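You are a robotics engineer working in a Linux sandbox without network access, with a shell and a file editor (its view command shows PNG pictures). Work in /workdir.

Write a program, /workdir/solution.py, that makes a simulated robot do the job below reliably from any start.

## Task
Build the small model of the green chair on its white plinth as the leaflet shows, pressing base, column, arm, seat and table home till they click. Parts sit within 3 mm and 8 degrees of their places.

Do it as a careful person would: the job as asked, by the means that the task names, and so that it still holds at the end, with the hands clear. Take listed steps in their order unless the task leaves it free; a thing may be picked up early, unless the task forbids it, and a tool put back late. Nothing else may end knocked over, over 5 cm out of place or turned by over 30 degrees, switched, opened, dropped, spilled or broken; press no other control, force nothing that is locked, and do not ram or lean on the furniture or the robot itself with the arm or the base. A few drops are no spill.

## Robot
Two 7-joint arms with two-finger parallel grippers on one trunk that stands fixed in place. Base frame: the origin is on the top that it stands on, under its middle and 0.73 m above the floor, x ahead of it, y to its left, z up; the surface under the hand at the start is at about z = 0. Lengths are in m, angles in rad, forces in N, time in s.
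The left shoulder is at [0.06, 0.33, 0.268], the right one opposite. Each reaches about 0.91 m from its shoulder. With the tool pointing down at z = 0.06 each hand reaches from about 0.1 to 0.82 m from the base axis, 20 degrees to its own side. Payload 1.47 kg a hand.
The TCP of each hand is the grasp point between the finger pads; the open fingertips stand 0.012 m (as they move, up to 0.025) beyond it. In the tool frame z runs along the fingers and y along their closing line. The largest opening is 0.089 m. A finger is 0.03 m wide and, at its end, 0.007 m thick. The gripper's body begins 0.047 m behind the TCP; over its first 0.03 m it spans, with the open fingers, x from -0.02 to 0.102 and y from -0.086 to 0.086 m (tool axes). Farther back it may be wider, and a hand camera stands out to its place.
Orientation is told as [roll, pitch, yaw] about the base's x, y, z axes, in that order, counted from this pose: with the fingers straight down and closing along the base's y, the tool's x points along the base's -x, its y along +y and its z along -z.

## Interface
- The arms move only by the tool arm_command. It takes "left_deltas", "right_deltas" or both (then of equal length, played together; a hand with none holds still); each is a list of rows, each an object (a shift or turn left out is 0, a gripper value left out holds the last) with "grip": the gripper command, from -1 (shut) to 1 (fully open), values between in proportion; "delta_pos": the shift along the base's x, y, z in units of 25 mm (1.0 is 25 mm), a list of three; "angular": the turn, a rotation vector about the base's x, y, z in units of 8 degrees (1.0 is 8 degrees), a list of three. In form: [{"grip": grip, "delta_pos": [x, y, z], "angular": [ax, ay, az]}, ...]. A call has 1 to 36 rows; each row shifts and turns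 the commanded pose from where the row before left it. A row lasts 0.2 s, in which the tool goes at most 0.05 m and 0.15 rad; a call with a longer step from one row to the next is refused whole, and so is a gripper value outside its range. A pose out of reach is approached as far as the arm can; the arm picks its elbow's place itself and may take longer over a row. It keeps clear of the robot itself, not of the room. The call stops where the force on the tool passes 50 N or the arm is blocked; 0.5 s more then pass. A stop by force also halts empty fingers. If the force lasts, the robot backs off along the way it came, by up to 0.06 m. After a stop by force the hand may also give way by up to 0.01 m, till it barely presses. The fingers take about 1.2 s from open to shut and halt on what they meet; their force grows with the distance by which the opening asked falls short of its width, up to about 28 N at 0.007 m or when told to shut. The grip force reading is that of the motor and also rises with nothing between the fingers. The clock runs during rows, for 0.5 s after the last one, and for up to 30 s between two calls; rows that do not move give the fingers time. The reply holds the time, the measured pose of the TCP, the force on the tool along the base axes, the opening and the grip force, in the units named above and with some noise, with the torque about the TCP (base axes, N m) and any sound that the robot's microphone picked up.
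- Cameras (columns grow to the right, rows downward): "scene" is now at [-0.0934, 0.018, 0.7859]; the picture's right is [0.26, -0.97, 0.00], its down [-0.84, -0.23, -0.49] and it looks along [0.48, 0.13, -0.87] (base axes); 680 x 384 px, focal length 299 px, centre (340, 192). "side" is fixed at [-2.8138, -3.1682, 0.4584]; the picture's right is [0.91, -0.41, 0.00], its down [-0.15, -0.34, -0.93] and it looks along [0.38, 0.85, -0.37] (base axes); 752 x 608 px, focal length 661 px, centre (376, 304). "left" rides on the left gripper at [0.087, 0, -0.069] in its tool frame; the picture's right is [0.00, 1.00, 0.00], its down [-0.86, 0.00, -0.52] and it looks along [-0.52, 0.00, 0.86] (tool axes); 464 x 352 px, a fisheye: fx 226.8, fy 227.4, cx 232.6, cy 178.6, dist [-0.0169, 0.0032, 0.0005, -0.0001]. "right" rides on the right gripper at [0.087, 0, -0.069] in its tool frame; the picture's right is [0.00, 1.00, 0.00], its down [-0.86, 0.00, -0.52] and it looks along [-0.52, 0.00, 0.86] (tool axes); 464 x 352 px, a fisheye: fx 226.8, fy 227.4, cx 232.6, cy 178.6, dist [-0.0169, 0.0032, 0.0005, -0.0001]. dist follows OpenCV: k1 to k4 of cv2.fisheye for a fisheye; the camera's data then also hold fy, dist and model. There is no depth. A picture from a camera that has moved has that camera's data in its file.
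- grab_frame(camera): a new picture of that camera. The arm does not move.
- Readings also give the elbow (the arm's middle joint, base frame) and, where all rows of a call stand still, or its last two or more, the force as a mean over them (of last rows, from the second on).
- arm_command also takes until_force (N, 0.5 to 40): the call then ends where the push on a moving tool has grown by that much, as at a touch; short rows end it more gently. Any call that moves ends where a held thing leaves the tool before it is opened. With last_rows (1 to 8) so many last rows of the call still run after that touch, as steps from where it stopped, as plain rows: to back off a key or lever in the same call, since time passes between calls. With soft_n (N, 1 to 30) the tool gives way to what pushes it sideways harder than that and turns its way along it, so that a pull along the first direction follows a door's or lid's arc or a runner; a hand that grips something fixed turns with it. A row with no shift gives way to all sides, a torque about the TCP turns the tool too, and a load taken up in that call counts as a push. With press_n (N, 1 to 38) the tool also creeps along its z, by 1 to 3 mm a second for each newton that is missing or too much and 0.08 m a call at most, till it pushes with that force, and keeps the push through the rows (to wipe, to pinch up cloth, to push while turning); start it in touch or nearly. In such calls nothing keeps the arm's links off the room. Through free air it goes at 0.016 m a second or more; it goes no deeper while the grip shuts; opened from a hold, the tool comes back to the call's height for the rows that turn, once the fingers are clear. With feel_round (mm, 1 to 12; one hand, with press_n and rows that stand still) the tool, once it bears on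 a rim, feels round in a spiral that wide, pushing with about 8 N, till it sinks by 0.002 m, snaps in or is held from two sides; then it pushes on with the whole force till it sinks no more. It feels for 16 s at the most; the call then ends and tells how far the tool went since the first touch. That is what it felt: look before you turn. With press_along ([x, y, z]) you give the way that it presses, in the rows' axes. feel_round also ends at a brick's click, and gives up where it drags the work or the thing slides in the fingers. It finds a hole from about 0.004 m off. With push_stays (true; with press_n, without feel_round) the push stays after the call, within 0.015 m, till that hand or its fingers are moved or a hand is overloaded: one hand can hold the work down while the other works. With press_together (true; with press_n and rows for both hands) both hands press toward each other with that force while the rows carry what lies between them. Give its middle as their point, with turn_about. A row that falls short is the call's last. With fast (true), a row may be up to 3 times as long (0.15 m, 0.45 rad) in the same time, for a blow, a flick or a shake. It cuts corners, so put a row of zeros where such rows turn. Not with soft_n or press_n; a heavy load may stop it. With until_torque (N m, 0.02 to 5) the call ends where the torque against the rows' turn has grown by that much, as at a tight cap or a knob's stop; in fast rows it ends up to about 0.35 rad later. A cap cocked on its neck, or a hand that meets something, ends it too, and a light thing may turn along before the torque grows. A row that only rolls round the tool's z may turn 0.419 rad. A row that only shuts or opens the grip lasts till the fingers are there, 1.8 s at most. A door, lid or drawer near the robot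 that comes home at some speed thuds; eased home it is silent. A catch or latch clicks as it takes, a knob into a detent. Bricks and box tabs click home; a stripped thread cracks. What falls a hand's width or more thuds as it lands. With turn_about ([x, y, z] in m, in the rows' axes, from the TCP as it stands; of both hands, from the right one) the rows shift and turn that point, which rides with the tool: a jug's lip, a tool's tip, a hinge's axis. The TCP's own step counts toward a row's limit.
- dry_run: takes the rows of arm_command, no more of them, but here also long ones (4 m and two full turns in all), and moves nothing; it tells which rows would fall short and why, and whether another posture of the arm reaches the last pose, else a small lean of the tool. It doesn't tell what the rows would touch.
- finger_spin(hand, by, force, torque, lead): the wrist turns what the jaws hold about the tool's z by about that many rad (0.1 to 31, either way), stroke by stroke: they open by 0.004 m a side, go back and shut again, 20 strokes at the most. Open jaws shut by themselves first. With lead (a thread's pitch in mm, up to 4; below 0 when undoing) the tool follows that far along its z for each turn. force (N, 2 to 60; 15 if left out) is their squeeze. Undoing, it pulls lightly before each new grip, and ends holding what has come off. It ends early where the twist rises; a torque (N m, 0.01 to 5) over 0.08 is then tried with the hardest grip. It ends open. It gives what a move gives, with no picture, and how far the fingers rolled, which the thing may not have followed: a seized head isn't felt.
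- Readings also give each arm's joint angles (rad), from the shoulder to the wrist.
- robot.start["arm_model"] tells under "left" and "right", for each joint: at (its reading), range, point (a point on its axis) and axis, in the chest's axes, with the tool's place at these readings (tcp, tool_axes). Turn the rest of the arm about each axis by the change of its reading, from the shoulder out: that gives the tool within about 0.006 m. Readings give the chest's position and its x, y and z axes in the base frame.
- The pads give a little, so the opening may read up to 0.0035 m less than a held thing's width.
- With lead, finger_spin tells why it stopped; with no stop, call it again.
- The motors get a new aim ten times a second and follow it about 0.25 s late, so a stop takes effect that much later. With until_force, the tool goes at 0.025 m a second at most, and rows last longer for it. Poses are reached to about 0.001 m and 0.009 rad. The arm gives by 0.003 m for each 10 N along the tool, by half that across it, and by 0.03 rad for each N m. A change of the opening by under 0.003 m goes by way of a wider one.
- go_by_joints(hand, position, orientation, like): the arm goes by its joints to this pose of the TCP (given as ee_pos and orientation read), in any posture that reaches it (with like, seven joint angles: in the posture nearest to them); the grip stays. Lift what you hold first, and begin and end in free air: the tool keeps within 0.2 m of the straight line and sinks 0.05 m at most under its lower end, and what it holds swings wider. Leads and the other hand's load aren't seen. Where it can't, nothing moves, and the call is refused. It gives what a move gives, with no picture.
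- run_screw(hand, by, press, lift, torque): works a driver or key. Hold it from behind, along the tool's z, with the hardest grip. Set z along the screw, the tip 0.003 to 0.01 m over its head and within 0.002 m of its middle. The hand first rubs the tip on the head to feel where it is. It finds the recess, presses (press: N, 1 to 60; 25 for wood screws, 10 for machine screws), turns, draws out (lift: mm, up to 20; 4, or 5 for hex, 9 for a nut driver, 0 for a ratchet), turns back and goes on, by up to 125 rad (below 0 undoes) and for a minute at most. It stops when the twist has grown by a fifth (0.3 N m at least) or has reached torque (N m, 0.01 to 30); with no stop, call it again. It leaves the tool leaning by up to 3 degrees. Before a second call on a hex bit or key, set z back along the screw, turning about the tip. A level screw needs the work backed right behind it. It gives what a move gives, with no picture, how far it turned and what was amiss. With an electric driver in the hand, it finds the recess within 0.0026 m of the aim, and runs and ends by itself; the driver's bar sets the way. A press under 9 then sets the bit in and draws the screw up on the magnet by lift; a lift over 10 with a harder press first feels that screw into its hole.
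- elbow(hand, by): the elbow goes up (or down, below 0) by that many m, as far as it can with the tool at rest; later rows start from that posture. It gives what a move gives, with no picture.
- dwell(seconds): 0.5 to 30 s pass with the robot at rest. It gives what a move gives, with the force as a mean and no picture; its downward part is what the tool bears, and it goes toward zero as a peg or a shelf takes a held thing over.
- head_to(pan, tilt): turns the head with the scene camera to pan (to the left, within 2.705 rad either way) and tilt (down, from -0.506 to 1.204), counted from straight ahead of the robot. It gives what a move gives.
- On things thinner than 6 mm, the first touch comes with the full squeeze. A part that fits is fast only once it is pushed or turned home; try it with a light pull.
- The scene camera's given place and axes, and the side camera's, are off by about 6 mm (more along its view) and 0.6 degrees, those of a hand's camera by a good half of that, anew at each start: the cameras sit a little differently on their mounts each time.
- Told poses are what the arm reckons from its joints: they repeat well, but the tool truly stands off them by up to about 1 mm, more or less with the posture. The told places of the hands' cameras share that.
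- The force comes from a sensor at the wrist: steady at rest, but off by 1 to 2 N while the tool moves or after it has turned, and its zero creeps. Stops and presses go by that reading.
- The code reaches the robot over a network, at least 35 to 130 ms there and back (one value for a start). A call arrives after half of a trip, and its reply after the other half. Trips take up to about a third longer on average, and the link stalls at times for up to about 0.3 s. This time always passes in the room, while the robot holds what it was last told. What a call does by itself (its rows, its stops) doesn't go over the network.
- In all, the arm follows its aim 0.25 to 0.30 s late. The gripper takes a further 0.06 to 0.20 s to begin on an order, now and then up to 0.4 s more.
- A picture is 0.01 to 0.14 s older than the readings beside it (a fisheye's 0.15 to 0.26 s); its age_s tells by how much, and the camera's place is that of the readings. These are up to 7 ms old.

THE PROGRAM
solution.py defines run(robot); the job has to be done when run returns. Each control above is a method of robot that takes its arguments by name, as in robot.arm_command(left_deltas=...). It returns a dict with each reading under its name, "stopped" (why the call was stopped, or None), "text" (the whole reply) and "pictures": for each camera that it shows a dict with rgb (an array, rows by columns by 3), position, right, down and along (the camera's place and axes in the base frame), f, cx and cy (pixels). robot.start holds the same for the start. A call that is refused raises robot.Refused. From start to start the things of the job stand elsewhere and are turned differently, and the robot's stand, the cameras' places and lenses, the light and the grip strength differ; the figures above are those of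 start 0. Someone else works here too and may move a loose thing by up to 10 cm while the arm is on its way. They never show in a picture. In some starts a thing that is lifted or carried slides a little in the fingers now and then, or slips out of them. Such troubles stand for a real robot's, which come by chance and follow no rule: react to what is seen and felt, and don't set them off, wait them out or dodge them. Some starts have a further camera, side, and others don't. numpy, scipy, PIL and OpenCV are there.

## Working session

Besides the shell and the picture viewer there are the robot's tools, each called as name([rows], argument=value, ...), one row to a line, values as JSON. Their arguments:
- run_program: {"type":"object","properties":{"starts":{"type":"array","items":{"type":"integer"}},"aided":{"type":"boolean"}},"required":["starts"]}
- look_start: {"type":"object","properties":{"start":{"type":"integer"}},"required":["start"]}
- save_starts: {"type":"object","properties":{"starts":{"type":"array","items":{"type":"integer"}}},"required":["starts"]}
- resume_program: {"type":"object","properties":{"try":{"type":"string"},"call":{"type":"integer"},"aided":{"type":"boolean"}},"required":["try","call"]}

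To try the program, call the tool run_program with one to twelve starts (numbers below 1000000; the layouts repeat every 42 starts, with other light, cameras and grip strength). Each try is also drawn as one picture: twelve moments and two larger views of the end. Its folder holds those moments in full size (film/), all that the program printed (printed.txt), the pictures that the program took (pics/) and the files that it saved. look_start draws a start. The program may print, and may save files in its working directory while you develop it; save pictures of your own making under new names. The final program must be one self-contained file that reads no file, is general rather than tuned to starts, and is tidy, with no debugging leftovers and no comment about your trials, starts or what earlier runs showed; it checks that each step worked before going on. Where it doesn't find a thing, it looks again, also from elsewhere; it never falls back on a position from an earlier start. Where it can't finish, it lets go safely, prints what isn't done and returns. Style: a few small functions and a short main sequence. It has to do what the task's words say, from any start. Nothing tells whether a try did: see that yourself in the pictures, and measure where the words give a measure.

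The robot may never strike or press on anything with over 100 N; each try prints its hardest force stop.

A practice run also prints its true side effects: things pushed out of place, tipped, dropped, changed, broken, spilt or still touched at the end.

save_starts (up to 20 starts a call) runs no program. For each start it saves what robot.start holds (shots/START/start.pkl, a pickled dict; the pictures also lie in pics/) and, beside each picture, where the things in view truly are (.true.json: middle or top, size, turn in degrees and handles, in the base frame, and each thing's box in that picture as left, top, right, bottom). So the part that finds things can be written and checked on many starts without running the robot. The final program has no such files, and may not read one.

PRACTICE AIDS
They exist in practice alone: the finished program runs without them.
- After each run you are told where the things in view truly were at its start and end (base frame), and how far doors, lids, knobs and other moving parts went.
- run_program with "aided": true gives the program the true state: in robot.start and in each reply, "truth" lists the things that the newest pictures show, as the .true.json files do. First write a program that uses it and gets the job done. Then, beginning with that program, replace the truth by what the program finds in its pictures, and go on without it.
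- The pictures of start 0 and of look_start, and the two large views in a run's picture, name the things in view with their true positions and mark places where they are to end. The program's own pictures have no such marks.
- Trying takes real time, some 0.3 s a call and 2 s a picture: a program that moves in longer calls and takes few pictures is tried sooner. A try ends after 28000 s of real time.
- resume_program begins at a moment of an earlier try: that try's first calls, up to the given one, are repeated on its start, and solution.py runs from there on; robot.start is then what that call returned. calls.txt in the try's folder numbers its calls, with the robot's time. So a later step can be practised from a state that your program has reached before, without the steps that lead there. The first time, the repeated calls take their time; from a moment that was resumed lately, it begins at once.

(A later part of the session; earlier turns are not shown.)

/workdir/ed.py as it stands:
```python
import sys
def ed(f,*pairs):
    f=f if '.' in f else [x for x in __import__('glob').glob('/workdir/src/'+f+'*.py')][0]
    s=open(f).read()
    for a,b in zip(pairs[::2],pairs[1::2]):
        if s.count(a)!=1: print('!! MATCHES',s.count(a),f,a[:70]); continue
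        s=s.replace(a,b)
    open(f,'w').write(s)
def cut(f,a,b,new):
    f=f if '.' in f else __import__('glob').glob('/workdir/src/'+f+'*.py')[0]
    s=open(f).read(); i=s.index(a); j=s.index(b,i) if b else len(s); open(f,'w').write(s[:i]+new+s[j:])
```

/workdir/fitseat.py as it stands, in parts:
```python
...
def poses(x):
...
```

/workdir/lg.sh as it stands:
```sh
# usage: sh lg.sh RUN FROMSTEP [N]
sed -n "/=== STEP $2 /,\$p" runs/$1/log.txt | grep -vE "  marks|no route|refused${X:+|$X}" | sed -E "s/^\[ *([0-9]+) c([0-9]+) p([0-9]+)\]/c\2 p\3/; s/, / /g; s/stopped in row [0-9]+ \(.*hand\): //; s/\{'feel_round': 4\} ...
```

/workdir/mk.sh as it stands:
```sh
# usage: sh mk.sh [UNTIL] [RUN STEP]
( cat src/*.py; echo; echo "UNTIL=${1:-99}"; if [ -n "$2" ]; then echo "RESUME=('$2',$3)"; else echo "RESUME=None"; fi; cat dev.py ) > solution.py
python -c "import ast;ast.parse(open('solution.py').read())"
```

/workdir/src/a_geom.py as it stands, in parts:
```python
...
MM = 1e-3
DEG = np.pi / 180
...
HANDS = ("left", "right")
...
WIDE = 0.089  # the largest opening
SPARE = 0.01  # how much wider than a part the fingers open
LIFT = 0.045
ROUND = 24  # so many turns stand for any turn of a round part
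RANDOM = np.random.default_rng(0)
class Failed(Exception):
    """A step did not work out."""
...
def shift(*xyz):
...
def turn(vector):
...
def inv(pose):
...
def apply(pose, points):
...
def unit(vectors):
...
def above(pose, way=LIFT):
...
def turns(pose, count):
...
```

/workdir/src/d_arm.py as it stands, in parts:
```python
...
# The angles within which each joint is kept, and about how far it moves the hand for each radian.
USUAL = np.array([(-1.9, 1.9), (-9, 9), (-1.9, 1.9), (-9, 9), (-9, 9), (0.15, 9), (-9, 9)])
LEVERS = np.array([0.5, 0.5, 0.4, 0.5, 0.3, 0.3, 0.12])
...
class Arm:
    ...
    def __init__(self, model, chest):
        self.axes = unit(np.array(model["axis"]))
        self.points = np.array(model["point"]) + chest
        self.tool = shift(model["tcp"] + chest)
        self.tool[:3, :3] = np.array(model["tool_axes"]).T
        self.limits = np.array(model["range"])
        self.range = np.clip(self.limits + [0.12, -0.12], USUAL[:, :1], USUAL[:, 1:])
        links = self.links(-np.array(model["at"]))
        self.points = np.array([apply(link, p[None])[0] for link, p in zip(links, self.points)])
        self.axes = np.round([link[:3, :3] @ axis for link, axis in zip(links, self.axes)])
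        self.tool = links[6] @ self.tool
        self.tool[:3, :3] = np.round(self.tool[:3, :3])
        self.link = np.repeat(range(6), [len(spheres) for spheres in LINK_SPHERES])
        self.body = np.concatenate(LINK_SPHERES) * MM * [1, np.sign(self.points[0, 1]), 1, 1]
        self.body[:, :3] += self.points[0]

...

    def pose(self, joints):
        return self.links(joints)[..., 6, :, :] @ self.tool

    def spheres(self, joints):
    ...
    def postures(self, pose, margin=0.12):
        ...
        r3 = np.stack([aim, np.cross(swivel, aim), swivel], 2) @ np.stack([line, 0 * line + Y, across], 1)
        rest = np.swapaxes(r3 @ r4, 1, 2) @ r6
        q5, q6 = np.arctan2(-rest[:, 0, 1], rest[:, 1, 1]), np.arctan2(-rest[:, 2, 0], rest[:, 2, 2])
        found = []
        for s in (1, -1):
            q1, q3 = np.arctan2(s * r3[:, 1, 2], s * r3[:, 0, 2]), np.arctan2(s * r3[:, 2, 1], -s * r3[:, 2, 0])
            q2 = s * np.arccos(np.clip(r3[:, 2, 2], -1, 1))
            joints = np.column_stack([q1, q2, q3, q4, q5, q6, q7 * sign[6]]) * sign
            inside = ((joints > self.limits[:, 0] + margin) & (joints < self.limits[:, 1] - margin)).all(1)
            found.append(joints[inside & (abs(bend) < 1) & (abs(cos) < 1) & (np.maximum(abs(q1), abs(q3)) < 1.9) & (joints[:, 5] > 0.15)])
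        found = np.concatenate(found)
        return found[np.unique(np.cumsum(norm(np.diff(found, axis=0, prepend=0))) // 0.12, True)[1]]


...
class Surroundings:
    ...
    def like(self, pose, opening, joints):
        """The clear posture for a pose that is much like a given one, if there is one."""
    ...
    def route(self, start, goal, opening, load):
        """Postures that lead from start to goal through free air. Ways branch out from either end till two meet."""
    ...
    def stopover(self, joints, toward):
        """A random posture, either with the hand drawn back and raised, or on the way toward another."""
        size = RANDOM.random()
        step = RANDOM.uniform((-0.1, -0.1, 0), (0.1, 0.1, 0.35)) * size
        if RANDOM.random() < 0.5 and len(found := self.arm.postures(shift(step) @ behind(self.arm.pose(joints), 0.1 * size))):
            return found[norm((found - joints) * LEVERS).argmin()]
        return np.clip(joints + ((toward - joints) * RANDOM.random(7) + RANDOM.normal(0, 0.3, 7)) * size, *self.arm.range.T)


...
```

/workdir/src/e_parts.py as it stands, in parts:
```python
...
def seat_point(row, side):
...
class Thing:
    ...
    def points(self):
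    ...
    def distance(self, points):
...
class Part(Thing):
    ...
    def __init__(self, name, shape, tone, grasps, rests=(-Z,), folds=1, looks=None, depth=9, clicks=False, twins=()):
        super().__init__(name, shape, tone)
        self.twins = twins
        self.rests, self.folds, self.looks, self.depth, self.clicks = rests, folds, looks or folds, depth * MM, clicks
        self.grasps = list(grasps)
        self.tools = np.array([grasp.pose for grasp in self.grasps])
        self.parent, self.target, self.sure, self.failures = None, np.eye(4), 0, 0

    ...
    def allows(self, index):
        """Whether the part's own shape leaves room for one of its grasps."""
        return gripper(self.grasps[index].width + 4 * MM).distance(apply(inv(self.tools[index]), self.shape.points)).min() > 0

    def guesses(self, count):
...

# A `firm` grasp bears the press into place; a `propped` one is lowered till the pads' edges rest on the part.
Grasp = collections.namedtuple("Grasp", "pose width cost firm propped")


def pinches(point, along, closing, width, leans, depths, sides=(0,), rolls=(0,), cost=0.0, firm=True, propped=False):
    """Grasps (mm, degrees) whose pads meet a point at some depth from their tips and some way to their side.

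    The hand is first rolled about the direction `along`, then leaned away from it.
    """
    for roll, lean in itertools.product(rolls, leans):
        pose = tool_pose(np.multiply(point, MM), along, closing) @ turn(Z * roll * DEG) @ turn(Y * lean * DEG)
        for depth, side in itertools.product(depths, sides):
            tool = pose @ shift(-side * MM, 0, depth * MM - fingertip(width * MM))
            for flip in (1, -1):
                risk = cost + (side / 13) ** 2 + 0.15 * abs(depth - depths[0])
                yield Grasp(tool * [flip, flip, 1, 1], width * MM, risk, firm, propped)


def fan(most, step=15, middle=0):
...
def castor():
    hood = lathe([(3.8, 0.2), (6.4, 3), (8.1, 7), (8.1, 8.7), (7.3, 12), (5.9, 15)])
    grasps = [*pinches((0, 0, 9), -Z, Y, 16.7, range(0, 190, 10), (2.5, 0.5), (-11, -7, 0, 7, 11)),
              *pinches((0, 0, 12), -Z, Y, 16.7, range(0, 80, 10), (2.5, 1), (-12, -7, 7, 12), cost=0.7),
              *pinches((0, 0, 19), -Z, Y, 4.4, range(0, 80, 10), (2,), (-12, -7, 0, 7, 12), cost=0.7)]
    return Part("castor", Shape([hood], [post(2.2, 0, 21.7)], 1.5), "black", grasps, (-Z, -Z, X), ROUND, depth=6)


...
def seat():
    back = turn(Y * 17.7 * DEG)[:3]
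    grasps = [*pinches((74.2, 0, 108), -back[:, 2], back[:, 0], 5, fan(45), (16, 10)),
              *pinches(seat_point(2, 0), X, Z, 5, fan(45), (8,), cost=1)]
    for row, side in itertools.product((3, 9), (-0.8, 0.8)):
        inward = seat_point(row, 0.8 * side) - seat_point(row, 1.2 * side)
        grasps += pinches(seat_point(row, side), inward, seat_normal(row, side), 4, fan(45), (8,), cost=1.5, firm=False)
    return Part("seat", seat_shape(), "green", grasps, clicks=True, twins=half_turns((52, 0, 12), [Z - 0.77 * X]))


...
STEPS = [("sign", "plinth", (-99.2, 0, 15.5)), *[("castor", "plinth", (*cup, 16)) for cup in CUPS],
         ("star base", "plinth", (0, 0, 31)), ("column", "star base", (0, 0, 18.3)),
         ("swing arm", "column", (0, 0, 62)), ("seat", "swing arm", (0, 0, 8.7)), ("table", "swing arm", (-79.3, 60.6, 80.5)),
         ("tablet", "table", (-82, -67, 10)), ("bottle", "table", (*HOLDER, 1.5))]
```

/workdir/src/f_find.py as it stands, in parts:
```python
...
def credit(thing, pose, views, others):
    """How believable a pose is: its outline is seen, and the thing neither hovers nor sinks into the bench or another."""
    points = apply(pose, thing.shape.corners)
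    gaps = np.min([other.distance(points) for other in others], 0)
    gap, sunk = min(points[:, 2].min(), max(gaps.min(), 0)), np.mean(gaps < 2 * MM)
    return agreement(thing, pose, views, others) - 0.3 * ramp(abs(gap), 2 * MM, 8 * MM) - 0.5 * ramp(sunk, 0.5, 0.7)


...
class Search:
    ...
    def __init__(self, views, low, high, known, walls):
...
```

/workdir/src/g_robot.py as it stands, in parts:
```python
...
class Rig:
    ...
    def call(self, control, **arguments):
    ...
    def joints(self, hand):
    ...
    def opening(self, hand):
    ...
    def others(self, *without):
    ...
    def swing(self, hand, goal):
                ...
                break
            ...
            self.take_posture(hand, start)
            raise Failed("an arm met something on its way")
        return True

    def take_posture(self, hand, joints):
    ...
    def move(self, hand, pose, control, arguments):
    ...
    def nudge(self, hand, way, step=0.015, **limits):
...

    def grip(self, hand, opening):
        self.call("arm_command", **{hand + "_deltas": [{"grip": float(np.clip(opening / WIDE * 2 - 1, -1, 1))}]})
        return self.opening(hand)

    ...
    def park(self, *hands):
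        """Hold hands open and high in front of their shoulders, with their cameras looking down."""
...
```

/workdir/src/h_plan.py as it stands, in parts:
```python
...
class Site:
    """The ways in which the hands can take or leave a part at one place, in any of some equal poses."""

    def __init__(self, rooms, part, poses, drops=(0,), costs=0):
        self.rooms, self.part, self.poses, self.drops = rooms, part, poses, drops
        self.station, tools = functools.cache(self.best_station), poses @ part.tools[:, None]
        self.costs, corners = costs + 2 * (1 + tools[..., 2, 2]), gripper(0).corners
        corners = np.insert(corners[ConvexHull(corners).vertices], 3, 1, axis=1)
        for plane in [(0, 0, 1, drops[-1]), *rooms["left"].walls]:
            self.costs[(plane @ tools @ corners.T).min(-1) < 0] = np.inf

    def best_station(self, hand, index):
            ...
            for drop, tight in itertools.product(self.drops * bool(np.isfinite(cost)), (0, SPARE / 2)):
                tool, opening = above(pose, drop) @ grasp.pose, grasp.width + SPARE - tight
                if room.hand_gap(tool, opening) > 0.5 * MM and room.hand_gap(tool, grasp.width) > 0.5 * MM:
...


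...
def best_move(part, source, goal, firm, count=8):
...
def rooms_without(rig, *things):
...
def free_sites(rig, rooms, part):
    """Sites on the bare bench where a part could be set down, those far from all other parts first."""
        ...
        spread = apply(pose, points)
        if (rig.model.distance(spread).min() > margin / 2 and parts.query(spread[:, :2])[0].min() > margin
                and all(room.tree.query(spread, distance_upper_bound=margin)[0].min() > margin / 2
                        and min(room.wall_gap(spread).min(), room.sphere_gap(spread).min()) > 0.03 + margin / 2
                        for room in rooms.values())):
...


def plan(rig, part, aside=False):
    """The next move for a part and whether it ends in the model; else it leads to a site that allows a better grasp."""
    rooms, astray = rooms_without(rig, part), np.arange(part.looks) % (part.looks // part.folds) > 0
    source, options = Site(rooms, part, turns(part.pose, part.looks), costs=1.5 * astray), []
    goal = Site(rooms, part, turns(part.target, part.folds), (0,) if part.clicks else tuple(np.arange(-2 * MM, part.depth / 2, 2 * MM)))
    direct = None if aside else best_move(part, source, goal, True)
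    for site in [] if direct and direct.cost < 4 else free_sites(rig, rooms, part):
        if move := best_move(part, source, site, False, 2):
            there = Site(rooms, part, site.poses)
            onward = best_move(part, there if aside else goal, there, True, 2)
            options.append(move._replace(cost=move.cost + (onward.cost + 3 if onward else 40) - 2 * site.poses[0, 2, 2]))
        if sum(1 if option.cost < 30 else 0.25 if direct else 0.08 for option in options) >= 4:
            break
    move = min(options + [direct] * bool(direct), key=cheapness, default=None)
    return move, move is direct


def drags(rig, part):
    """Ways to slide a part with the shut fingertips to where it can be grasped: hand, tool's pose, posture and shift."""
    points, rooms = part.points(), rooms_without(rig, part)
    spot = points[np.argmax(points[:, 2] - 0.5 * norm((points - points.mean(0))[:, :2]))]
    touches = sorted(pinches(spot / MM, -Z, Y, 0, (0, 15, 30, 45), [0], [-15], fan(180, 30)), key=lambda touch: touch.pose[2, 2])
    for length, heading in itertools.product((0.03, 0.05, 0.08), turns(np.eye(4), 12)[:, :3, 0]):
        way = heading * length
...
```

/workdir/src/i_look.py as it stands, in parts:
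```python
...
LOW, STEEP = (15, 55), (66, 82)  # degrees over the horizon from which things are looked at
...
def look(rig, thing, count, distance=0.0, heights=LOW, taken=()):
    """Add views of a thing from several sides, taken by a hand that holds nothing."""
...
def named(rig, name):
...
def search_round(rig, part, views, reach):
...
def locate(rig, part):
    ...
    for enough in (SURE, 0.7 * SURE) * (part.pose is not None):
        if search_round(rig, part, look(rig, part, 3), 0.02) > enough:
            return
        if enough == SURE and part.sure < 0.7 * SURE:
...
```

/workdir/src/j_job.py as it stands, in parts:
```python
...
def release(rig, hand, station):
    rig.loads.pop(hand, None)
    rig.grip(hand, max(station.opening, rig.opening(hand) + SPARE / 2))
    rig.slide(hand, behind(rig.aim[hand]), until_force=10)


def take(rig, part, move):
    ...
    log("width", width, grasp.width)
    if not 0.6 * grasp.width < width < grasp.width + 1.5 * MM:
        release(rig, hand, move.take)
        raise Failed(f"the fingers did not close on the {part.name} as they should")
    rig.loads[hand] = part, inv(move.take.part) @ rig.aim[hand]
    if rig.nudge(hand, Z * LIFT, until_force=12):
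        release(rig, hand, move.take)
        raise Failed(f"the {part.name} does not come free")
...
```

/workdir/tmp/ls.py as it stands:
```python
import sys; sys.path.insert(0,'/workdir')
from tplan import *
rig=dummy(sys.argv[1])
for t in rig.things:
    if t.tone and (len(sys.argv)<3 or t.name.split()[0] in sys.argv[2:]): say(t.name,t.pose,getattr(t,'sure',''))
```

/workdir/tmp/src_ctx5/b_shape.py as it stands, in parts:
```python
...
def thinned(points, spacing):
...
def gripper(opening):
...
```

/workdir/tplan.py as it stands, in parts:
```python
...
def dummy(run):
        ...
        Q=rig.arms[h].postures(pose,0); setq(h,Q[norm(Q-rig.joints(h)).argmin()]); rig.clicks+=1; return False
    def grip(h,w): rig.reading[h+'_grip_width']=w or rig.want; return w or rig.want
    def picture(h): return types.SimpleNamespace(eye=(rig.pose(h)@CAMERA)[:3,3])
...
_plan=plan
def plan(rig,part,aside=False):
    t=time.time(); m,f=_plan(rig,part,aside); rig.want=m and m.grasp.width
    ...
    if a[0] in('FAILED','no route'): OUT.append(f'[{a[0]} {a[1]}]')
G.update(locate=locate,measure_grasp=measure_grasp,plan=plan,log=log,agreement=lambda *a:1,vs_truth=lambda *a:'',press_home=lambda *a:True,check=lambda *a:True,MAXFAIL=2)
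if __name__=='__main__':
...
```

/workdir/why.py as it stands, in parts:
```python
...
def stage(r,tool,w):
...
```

```bash
cd /workdir && python - <<'E'
from ed import *
ed('f','np.mean(gaps < 2 * MM)','np.mean(gaps < 0)')
ed('i','''        if search_round(rig, part, look(rig, part, 3), 0.02) > enough:
''','''        if search_round(rig, part, look(rig, part, int(part.name == "castor"), 0, STEEP, look(rig, part, 3)), 0.02) > enough:
''')
ed('d','(-1.9, 1.9), (-9, 9), (-1.9, 1.9)','(-1.9, 1.9), (-0.8, 9), (-1.9, 1.9)',
'''            inside = ((joints > self.limits[:, 0] + margin) & (joints < self.limits[:, 1] - margin)).all(1)
            found.append(joints[inside & (abs(bend) < 1) & (abs(cos) < 1) & (np.maximum(abs(q1), abs(q3)) < 1.9) & (joints[:, 5] > 0.15)])
''','''            found.append(joints[(joints == self.limited(joints, margin)).all(1) & (abs(bend) < 1) & (abs(cos) < 1)])
''',
'''        self.range = np.clip(self.limits + [0.12, -0.12], USUAL[:, :1], USUAL[:, 1:])
''','',
'''    def pose(self, joints):
''','''    def limited(self, joints, margin=0.12):
        return joints.clip(*(self.limits + [margin, -margin]).T).clip(*USUAL.T)

    def pose(self, joints):
''',
'return np.clip(joints + ((toward - joints) * RANDOM.random(7) + RANDOM.normal(0, 0.3, 7)) * size, *self.arm.range.T)','return self.arm.limited(joints + ((toward - joints) * RANDOM.random(7) + RANDOM.normal(0, 0.3, 7)) * size)')
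ed('g','''            raise Failed("an arm met something on its way")
        return True
''','''            raise Failed("an arm met something on its way")
        return abs(np.diff(self.arms[hand].spheres([goal, self.joints(hand)]), axis=0)).max() < 0.03
''')
E
X="sits|vs truth" W=150 sh lg.sh 042_start34 8 20; OMP_NUM_THREADS=1 python why.py 042_start34:seat; OMP_NUM_THREADS=1 python show.py 042_start34:seat; python tmp/ls.py 042_start34 leaflet parts
```

```text
c480 p95 === STEP 8 swing arm cpu 151.8
c498 p98 swing arm 0.51 0.97 <[182.3 385.9 11.9] [-3.0 -0.4 -167.1]>
c498 p98 move swing arm True 2.95 right take 2.12 12° leave 0.22 10° 0 <[-20.9 15.7 28.2] [53.9 161.7 -4.7]> <[408.5 204.1 110.1] [-0.0 0.0 -0.2]>
c507 p99 pregrasp 0.57 [-0.8 -0.3 0.0] t2/2
c510 p99 width 0.00 0.00
c511 p99 FAILED the swing arm slipped out of the fingers
c526 p102 swing arm 0.52 0.95 <[178.6 394.8 22.2] [-68.9 -97.0 -123.0]>
c526 p102 move swing arm True 3.36 left take 1.46 19° leave 1.65 75° 0 <[-14.1 37.9 10.1] [101.9 -26.5 -16.8]> <[408.5 204.1 110.1] [-0.0 0.0 -0.2]>
c532 p103 pregrasp 0.76 [-0.5 0.2 -1.1] t87/87
c535 p103 width 0.00 0.00
c546 p106 in hand 0.79 0.91 <[-0.4 0.4 0.5] [-0.5 -0.7 -0.2]>
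c548 p106 heard snap
c548 p106 lowered [-0.07 -0.55 1.41] [0.1 -0.7 -0.7]
c549 p106 pressed 3 {} [0.02 -0.45 1.21] [-0.6 0.0 3.2] None
c559 p108 check 0.92 [-0.1 0.8 -0.5] t0/0
c559 p108 === STEP 9 seat cpu 163.1
c576 p111 seat 0.72 0.92 <[438.8 475.6 11.9] [-0.5 30.0 6.6]>
c576 p111 FAILED no hand can grasp the seat
c589 p114 seat 0.73 0.90 <[439.2 475.7 12.0] [-0.6 30.1 6.6]>
c589 p114 FAILED no hand can grasp the seat
042_start34:seat left bench 2 (0), things 23 (-0)
042_start34:seat right bench 2 (0), things 23 (-0)
042_start34:seat <[439.4, 474.8, 12.4] [-0.4, 30.2, 6.5]> tilt 30.14
leaflet <[539.1, 204.0, 0.0] [0.0, 0.0, 0.0]> 
parts board <[293.5, 443.2, -0.0] [-0.0, -0.0, -2.8]> 
```

View /workdir/tmp/a.png

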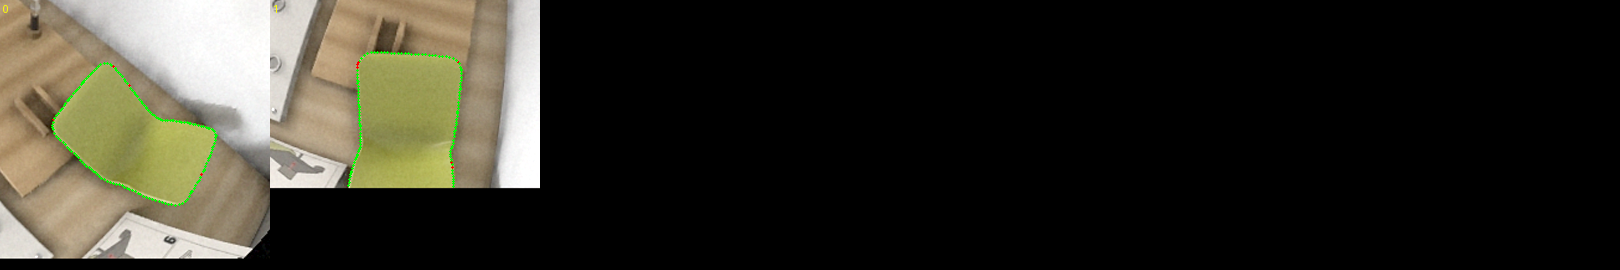

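```bash
cd /workdir && cat > tmp/t2.py <<'E'
import sys; sys.path.insert(0,'/workdir')
from why import *
rig=dummy('042_start34'); rig.park(*HANDS); p=named(rig,'seat'); order=[s[0] for s in STEPS]
rig.things=[t for t in rig.things if t.name not in order[:order.index(p.name)]]
R=rooms_without(rig,p); C=collections.defaultdict(collections.Counter)
for i,g in enumerate(p.grasps):
    T=p.pose@g.pose; key=tuple(((g.pose[:3,3]+g.pose[:3,2]*.0165)*1e2).round().astype(int).tolist())
    if not p.allows(i): C[key]['self']+=1; continue
    s=max(stage(R[h],T,g.width+.005) for h in HANDS)[1]
    if s=='things': s=min(rig.others(p),key=lambda o:o.distance(apply(T,gripper(.01).points)).min()).name
    C[key][s]+=1
for k,v in C.items(): print(k,dict(v))
E
OMP_NUM_THREADS=1 python tmp/t2.py | head -40
```

```text
(7, -1, 10) {'wall': 2}
(7, 0, 11) {'wall': 7, 'leaflet': 7}
(7, 0, 10) {'wall': 5, 'leaflet': 5}
(7, 1, 10) {'leaflet': 2}
(-6, 0, 2) {'self': 14}
(-3, -5, 2) {'self': 2, 'parts board': 2, 'bench': 10}
(-3, 5, 2) {'bench': 8, 'wall': 4, 'self': 2}
(6, -4, 8) {'self': 2, 'bench': 5, 'leaflet': 7}
(6, 4, 8) {'wall': 7, 'bench': 5, 'self': 2}
```

```bash
cd /workdir && python - <<'E'
from ed import *
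ed('e','''# A `firm` grasp bears the press into place; a `propped` one is lowered till the pads' edges rest on the part.
Grasp = collections.namedtuple("Grasp", "pose width cost firm propped")
''','''# A `firm` grasp bears the press into place; a `propped` one is lowered till the pads' edges rest on the part.
# `first` is the tool's pose on the part till the fingers shut, and `pose` is that once it hangs between them.
Grasp = collections.namedtuple("Grasp", "first pose width cost firm propped")
''',
'yield Grasp(tool * [flip, flip, 1, 1], width * MM, risk, firm, propped)','yield Grasp(*[tool * [flip, flip, 1, 1]] * 2, width * MM, risk, firm, propped)',
'''    grasps = [*pinches((74.2, 0, 108), -back[:, 2], back[:, 0], 5, fan(45), (16, 10)),
              *pinches(seat_point(2, 0), X, Z, 5, fan(45), (8,), cost=1)]
    for row, side in itertools.product((3, 9), (-0.8, 0.8)):
''','''    grasps = [*pinches((74.2, 0, 108), -back[:, 2], back[:, 0], 5, fan(45), (16, 10, 4)),
              *pinches((-62, 0, 13), X + 0.35 * Z, Z, 5, fan(30), (10,), cost=1.5, firm=False)]
    for row, side in itertools.product((3, 4.4, 8.5, 9.5), (-0.85, 0.85)):
''',
'''4, fan(45), (8,), cost=1.5, firm=False)
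''','''5, fan(45), (8,), cost=1.5, firm=False)
    slants = [shift(Z * 0.016) @ turn(X * angle * DEG) @ shift(Z * -0.016) for angle in (-28, 28)]
    grasps += [Grasp(grasp.pose @ slant, grasp.pose, 0.012, grasp.cost + 2, False, False) for grasp in grasps for slant in slants]
''',
'''        self.grasps = list(grasps)
        self.tools = np.array([grasp.pose for grasp in self.grasps])
''','''        self.grasps = list(grasps)
''',
'''        return gripper(self.grasps[index].width + 4 * MM).distance(apply(inv(self.tools[index]), self.shape.points)).min() > 0
''','''        grasp = self.grasps[index]
        return gripper(grasp.width + 4 * MM).distance(apply(inv(grasp.first), self.shape.points)).min() > 0
''')
ed('h','''    def __init__(self, rooms, part, poses, drops=(0,), costs=0):
        self.rooms, self.part, self.poses, self.drops = rooms, part, poses, drops
        self.station, tools = functools.cache(self.best_station), poses @ part.tools[:, None]
''','''    def __init__(self, rooms, part, poses, drops=None, costs=0):
        self.rooms, self.part, self.poses, self.drops = rooms, part, poses, drops or (0,)
        self.holds = np.array([grasp.pose if drops else grasp.first for grasp in part.grasps])
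        self.station, tools = functools.cache(self.best_station), poses @ self.holds[:, None]
''',
'''    """The ways in which the hands can take or leave a part at one place, in any of some equal poses."""''',
'''    """The ways in which the hands can take a part at one place, in any of some equal poses, or, given `drops`, leave it."""''',
'(0, 0, 1, drops[-1])','(0, 0, 1, self.drops[-1])','above(pose, drop) @ grasp.pose','above(pose, drop) @ self.holds[index]')
ed('j','if not 0.6 * grasp.width < width < grasp.width + 1.5 * MM:','if not max(grasp.width - 10 * MM, 1.5 * MM) < width < grasp.width + 1.5 * MM:',
'''    rig.loads[hand] = part, inv(move.take.part) @ rig.aim[hand]
    if rig.nudge(hand, Z * LIFT, until_force=12):
''','''    rig.loads[hand], part.pose = (part, grasp.pose @ inv(tool) @ rig.aim[hand]), tool @ inv(grasp.pose)
    if rig.nudge(hand, Z * (LIFT - part.points()[:, 2].min(initial=0)), until_force=12):
''')
E
grep -n "\.tools" src/*.py; sed -i 's/T=p.pose@g.pose/T=p.pose@g.first/' tmp/t2.py; sed -i 's/pose@g.pose/pose@g.first/' why.py; OMP_NUM_THREADS=1 python tmp/t2.py | head -40;  X="sits|vs truth|width|pregr|lowered" W=170 sh lg.sh 042_start25 12 30
```

```text
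(7, -1, 10) {'wall': 2, 'self': 4}
(7, 0, 11) {'wall': 13, 'leaflet': 7, 'self': 22}
(8, 0, 11) {'wall': 20, 'leaflet': 8, 'self': 12, 'arm': 2}
(7, 0, 10) {'wall': 5, 'leaflet': 5, 'self': 20}
(7, 1, 10) {'leaflet': 2, 'self': 4}
(-6, 0, 1) {'wall': 3, 'parts board': 8, 'self': 8, 'bench': 6, 'OK': 3, 'ends': 2}
(-3, -5, 2) {'OK': 6, 'parts board': 3, 'plinth': 1, 'bench': 14, 'self': 14, 'arm': 2, 'leaflet': 2}
(-3, 5, 2) {'bench': 14, 'wall': 14, 'self': 14}
(1, -5, 2) {'self': 18, 'bench': 22, 'OK': 1, 'leaflet': 1}
(1, 5, 2) {'bench': 18, 'wall': 6, 'self': 18}
(6, -5, 7) {'self': 14, 'bench': 17, 'leaflet': 6, 'OK': 3, 'ends': 2}
(6, 5, 7) {'wall': 13, 'bench': 15, 'self': 14}
(7, -5, 9) {'bench': 15, 'leaflet': 12, 'self': 12, 'OK': 1, 'ends': 2}
(7, 5, 9) {'wall': 18, 'bench': 12, 'self': 12}
c921 p173 === STEP 12 bottle cpu 226.4
c940 p176 bottle 0.62 0.87 <[574.4 417.9 8.9] [-30.2 -90.2 -50.3]>
c940 p176 move bottle False 9.10 left take 0.92 15° leave 0.35 1° 0 <[21.5 0.0 22.0] [-0.0 -90.0 -0.0]> <[455.9 -127.6 9.6] [-7.7 -90.8 -7.5]>
c958 p178 in hand 0.70 0.68 <[-0.4 -0.1 -0.3] [-0.0 1.0 0.0]>
c973 p181 bottle 0.54 0.85 <[455.2 -127.9 8.8] [-14.5 -89.3 -0.7]>
c973 p181 move bottle True 4.15 left take 0.00 1° leave 3.44 90° -0.00 <[18.5 0.0 33.0] [127.3 -0.0 -127.3]> <[225.7 209.8 193.1] [-0.0 0.0 -165.1]>
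c987 p182 FAILED there is no way to carry the bottle
c998 p185 bottle 0.59 0.76 <[455.6 -128.4 9.5] [-1.7 -90.8 -12.2]>
c998 p185 move bottle True 4.18 left take 0.00 1° leave 3.44 90° -0.00 <[18.5 0.0 33.0] [127.3 -0.0 -127.3]> <[225.7 209.8 193.1] [-0.0 0.0 -165.1]>
c1011 p186 FAILED there is no way to carry the bottle
c1023 p189 bottle 0.54 0.82 <[456.3 -126.2 9.1] [-7.6 -89.7 -7.9]>
c1023 p189 move bottle True 4.29 left take 0.15 10° leave 2.79 80° 0.00 <[19.3 0.0 36.6] [137.9 -0.0 -115.7]> <[225.7 209.8 193.1] [0.0 0.0 29.9]>
c1045 p193 in hand 0.61 0.73 <[-0.0 -0.2 -1.8] [0.1 1.0 -0.0]>
c1057 p195 check 0.86 [-0.2 -0.6 -1.4] t0/0
c1071 p197 check 0.84 [-0.6 -0.7 -0.6] t0/0
c1080 p199 check 0.55 [-0.5 -0.4 0.2] t0/0
c1088 p201 check 0.86 [-0.5 -1.0 -1.0] t0/0
c1089 p201 END cpu 362.7
```

```bash
cd /workdir && sed -n '/c973 p181/,/c1023/p' runs/042_start25/log.txt | grep -E "no route|refused" | cut -c1-260 | head -5; for r in runs/042*; do echo -n "$(grep -c 'no route' $r/log.txt)/$(grep -c refused $r/log.txt) "; done; grep -h refused runs/042*/log.txt | sed 's/, / /g; s/\([0-9]\.[0-9][0-9]\)[0-9]*/\1/g' | cut -c18-230 | head -12
```

```text
[2497 c983 p182] no route left [0.869, 0.545, 0.033, 1.765, -0.033, 0.826, 0.759] [1.874, -0.532, 0.286, 2.97, -0.83, 1.964, -0.593]
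[2579 c1007 p186] no route left [0.855, 0.546, 0.051, 1.763, -0.042, 0.827, 0.771] [1.874, -0.532, 0.286, 2.97, -0.83, 1.964, -0.593]
0/0 1/0 0/0 0/0 0/0 2/0 0/0 5/3 5/0 0/0 7/6 0/6 efused left [-0.21 -0.13 -0.02 2.06 0.47 1.51 0.94] [-0.28 -1.01 -0.11 2.00 0.20 1.90 2.32] it found no way there; nothing moved
efused left [-0.25 -0.30 -0.02 2.05 0.42 1.59 1.21] [-0.28 -1.01 -0.11 2.00 0.20 1.90 2.32] it found no way there; nothing moved
efused left [-0.31 -0.47 -0.01 2.03 0.38 1.69 1.47] [-0.28 -1.01 -0.11 2.00 0.20 1.90 2.32] it found no way there; nothing moved
efused right [1.24 1.04 -0.04 0.78 0.17 0.98 2.74] [1.21 0.48 0.18 1.24 -0.38 1.18 0.55] it found no way there; nothing moved
efused right [1.24 0.96 -0.01 0.83 0.08 1.03 2.38] [1.21 0.48 0.18 1.24 -0.38 1.18 0.55] it found no way there; nothing moved
efused right [1.23 0.85 0.02 0.95 -0.00 1.03 2.01] [1.21 0.48 0.18 1.24 -0.38 1.18 0.55] it found no way there; nothing moved
efused left [-0.15 -0.35 0.17 1.33 0.05 1.80 0.04] [0.53 -0.05 -0.39 1.45 0.91 1.12 0.39] it found no way there; nothing moved
efused left [-0.11 -0.27 0.12 1.35 0.31 1.64 0.10] [0.53 -0.05 -0.39 1.45 0.91 1.12 0.39] it found no way there; nothing moved
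efused left [-0.08 -0.20 0.10 1.39 0.55 1.48 0.18] [0.53 -0.05 -0.39 1.45 0.91 1.12 0.39] it found no way there; nothing moved
fused left [1.27 -0.02 -0.08 2.58 -0.42 0.29 -2.38] [0.41 -0.42 0.32 1.45 -0.07 1.46 -1.20] it found no way there; nothing moved
efused left [1.20 -0.09 -0.09 2.39 -0.38 0.49 -2.18] [0.41 -0.42 0.32 1.45 -0.07 1.46 -1.20] it found no way there; nothing moved
efused right [1.20 1.09 -0.00 0.69 0.14 1.02 2.71] [1.26 0.95 0.17 0.72 -0.19 1.27 0.71] it found no way there; nothing moved
```

```bash
cd /workdir && python - <<'E'
from ed import *
ed('e','"black", grasps, (-Z, -Z, X), ROUND, depth=6)','"black", grasps, (-Z, unit(0.45 * X - Z), X), ROUND, depth=6)')
ed('g','''    def grip(self, hand, opening):
        self.call("arm_command", **{hand + "_deltas": [{"grip": float(np.clip(opening / WIDE * 2 - 1, -1, 1))}]})
''','''    def grip(self, hand, opening, rest=0):
        self.call("arm_command", **{hand + "_deltas": [{"grip": float(np.clip(opening / WIDE * 2 - 1, -1, 1))}] + [{}] * rest})
''')
ed('j','rig.grip(hand, max(station.opening, rig.opening(hand) + SPARE / 2))','rig.grip(hand, max(station.opening, rig.opening(hand) + SPARE / 2), rest=8)')
ed('h','''        if (rig.model.distance(spread).min() > margin / 2 and parts.query(spread[:, :2])[0].min() > margin
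''','''        if (rig.model.distance(spread).min() > margin / 2 and parts.query(spread[:, :2])[0].min() > margin
                and named(rig, "leaflet").distance(spread).min() > margin
''','> 0.03 + margin / 2','> 0.02 + 1.4 * margin')
cut('h','def plan(','def drags','''def plan(rig, part, aside=False):
    """The next move for a part and whether it ends in the model; else it leads to a site that allows a better grasp."""
    def passable(move):
        room, load = rooms[move.hand], apply(inv(move.grasp.pose), thinned(part.shape.points, 8 * MM))
        ends = [next(room.like(above(end.tool), end.opening, end.joints)) for end in (move.take, move.leave)]
        return room.route(*ends, move.grasp.width, load) is not None

    rooms, astray = rooms_without(rig, part), np.arange(part.looks) % (part.looks // part.folds) > 0
    source, options = Site(rooms, part, turns(part.pose, part.looks), costs=1.5 * astray), []
    goal = Site(rooms, part, turns(part.target, part.folds), (0,) if part.clicks else tuple(np.arange(-2 * MM, part.depth / 2, 2 * MM)))
    direct = [] if aside else [move for move in [best_move(part, source, goal, True)] if move and passable(move)]
    for site in [] if direct and direct[0].cost < 4 else free_sites(rig, rooms, part):
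        if move := best_move(part, source, site, False, 2):
            there = Site(rooms, part, site.poses)
            onward = best_move(part, there if aside else goal, there, True, 2)
            options.append(move._replace(cost=move.cost + (onward.cost + 3 if onward else 40) - 2 * site.poses[0, 2, 2]))
        if sum(min(1, 5 / option.cost) ** 1.5 + 0.1 * len(direct) for option in options) >= 4:
            break
    move = next(filter(passable, sorted(options + direct, key=cheapness)[:6]), None)
    return move, any(move is other for other in direct)


''')
E
(OMP_NUM_THREADS=1 timeout 550 python tplan.py 042_start34 040_start1  > tmp/p1.txt 2>&1 &); OMP_NUM_THREADS=1 timeout 550 python tplan.py 042_start10 025_start39 2>&1 | head -20 | cut -c1-1200; sleep 5; cut -c1-900 tmp/p1.txt | head
```

```text
Traceback (most recent call last):
  File "/workdir/tplan.py", line 48, in <module>
    build(rig,STEPS)
    ~~~~~^^^^^^^^^^^
  File "/workdir/src/j_job.py", line 205, in build
    build_in(rig, step)
    ~~~~~~~~^^^^^^^^^^^
  File "/workdir/src/j_job.py", line 190, in build_in
    clear_site(rig, part)
    ~~~~~~~~~~^^^^^^^^^^^
  File "/workdir/src/j_job.py", line 179, in clear_site
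    carry(rig, other, aside=True)
    ~~~~~^^^^^^^^^^^^^^^^^^^^^^^^
  File "/workdir/src/j_job.py", line 137, in carry
    take(rig, part, move)
    ~~~~^^^^^^^^^^^^^^^^^
  File "/workdir/src/j_job.py", line 24, in take
    still_there = agreement(part, fit(part, part.pose, views, others, (4, 2), (MM, 1e-6)), views, others)
                                  ~~~^^^^^^^^^^^^^^^^^^^^^^^^^^^^^^^^^^^^^^^^^^^^^^^^^^^^
  File "/workdir/src/c_view.py", line 182, in fit
Traceback (most recent call last):
  File "/workdir/tplan.py", line 48, in <module>
    build(rig,STEPS)
    ~~~~~^^^^^^^^^^^
  File "/workdir/src/j_job.py", line 205, in build
    build_in(rig, step)
    ~~~~~~~~^^^^^^^^^^^
  File "/workdir/src/j_job.py", line 191, in build_in
    if carry(rig, part):
       ~~~~~^^^^^^^^^^^
```

```bash
cd /workdir && python - <<'E'
from ed import *
ed('h','min(1, 5 / option.cost) ** 1.5','(5 / max(option.cost, 5)) ** 1.5')
ed('tplan.py','agreement=lambda *a:1,','agreement=lambda *a:1,fit=lambda *a:0,','def grip(h,w):','def grip(h,w,rest=0):')
E
(OMP_NUM_THREADS=1 timeout 560 python tplan.py 042_start34 040_start1  > tmp/p1.txt 2>&1 &); OMP_NUM_THREADS=1 timeout 560 python tplan.py 042_start10 025_start39 2>&1 | tail -5 | cut -c1-1200; sleep 5; cut -c1-900 tmp/p1.txt | tail -5
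```

```text
    self.cameras = {hand: Camera(robot.start["pictures"][hand]) for hand in HANDS}
                          ~~~~~~^^^^^^^^^^^^^^^^^^^^^^^^^^^^^^^
  File "/workdir/src/c_view.py", line 48, in __init__
    error = fit(pads, np.eye(4), [view], reaches=(16, 12, 7, 4, 2, 2), doubt=(0.01, 1e-5))
TypeError: <lambda>() got an unexpected keyword argument 'reaches'
    self.cameras = {hand: Camera(robot.start["pictures"][hand]) for hand in HANDS}
                          ~~~~~~^^^^^^^^^^^^^^^^^^^^^^^^^^^^^^^
  File "/workdir/src/c_view.py", line 48, in __init__
    error = fit(pads, np.eye(4), [view], reaches=(16, 12, 7, 4, 2, 2), doubt=(0.01, 1e-5))
TypeError: <lambda>() got an unexpected keyword argument 'reaches'
```

```bash
cd /workdir && python - <<'E'
from ed import *
ed('tplan.py','fit=lambda *a:0,','fit=lambda *a,**k:a[1],')
E
(OMP_NUM_THREADS=1 timeout 560 python tplan.py 042_start34 040_start1  > tmp/p1.txt 2>&1 &); OMP_NUM_THREADS=1 timeout 560 python tplan.py 042_start10 025_start39 2>&1 | tail -5 | cut -c1-1200; sleep 5; cut -c1-900 tmp/p1.txt | tail -5
```

```text
042_start10 107s 262 swings: swing arm* 4.7r 47°/30° t0 14s | (cast own) | [no route right] | (cast own) | castor~ 6.5r 18°/56° t24 19s | [no route left] | bottle* 2.2r 3°/3° t2 5s
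025_start39 68s 220 swings: (cast own) | [no route left] | [no route left] | (cast own) | (cast own) | (cast own) | [no route left] | (cast own) | swing arm~ 4.3l 28°/29° t0 2s | bottle* 2.2r 10°/9° t1 8s | table 3.3r 31°/45° t0 0s | (tabl own)
042_start34 73s 242 swings: [no route left] | [no route left] | (cast own) | (cast own) | seat~ 9.5l 44°/63° t26 7s | bottle* 2.6r 18°/13° t6 3s | table 3.5l 46°/45° t0 0s
```

```bash
cd /workdir && sleep 45; cut -c1-700 tmp/p1.txt | tail -1; pkill -f tplan; rm -rf runs/042_start{1,2,12,14,26,40}/pics; sh mk.sh
```

```text
042_start34 73s 242 swings: [no route left] | [no route left] | (cast own) | (cast own) | seat~ 9.5l 44°/63° t26 7s | bottle* 2.6r 18°/13° t6 3s | table 3.5l 46°/45° t0 0s
```

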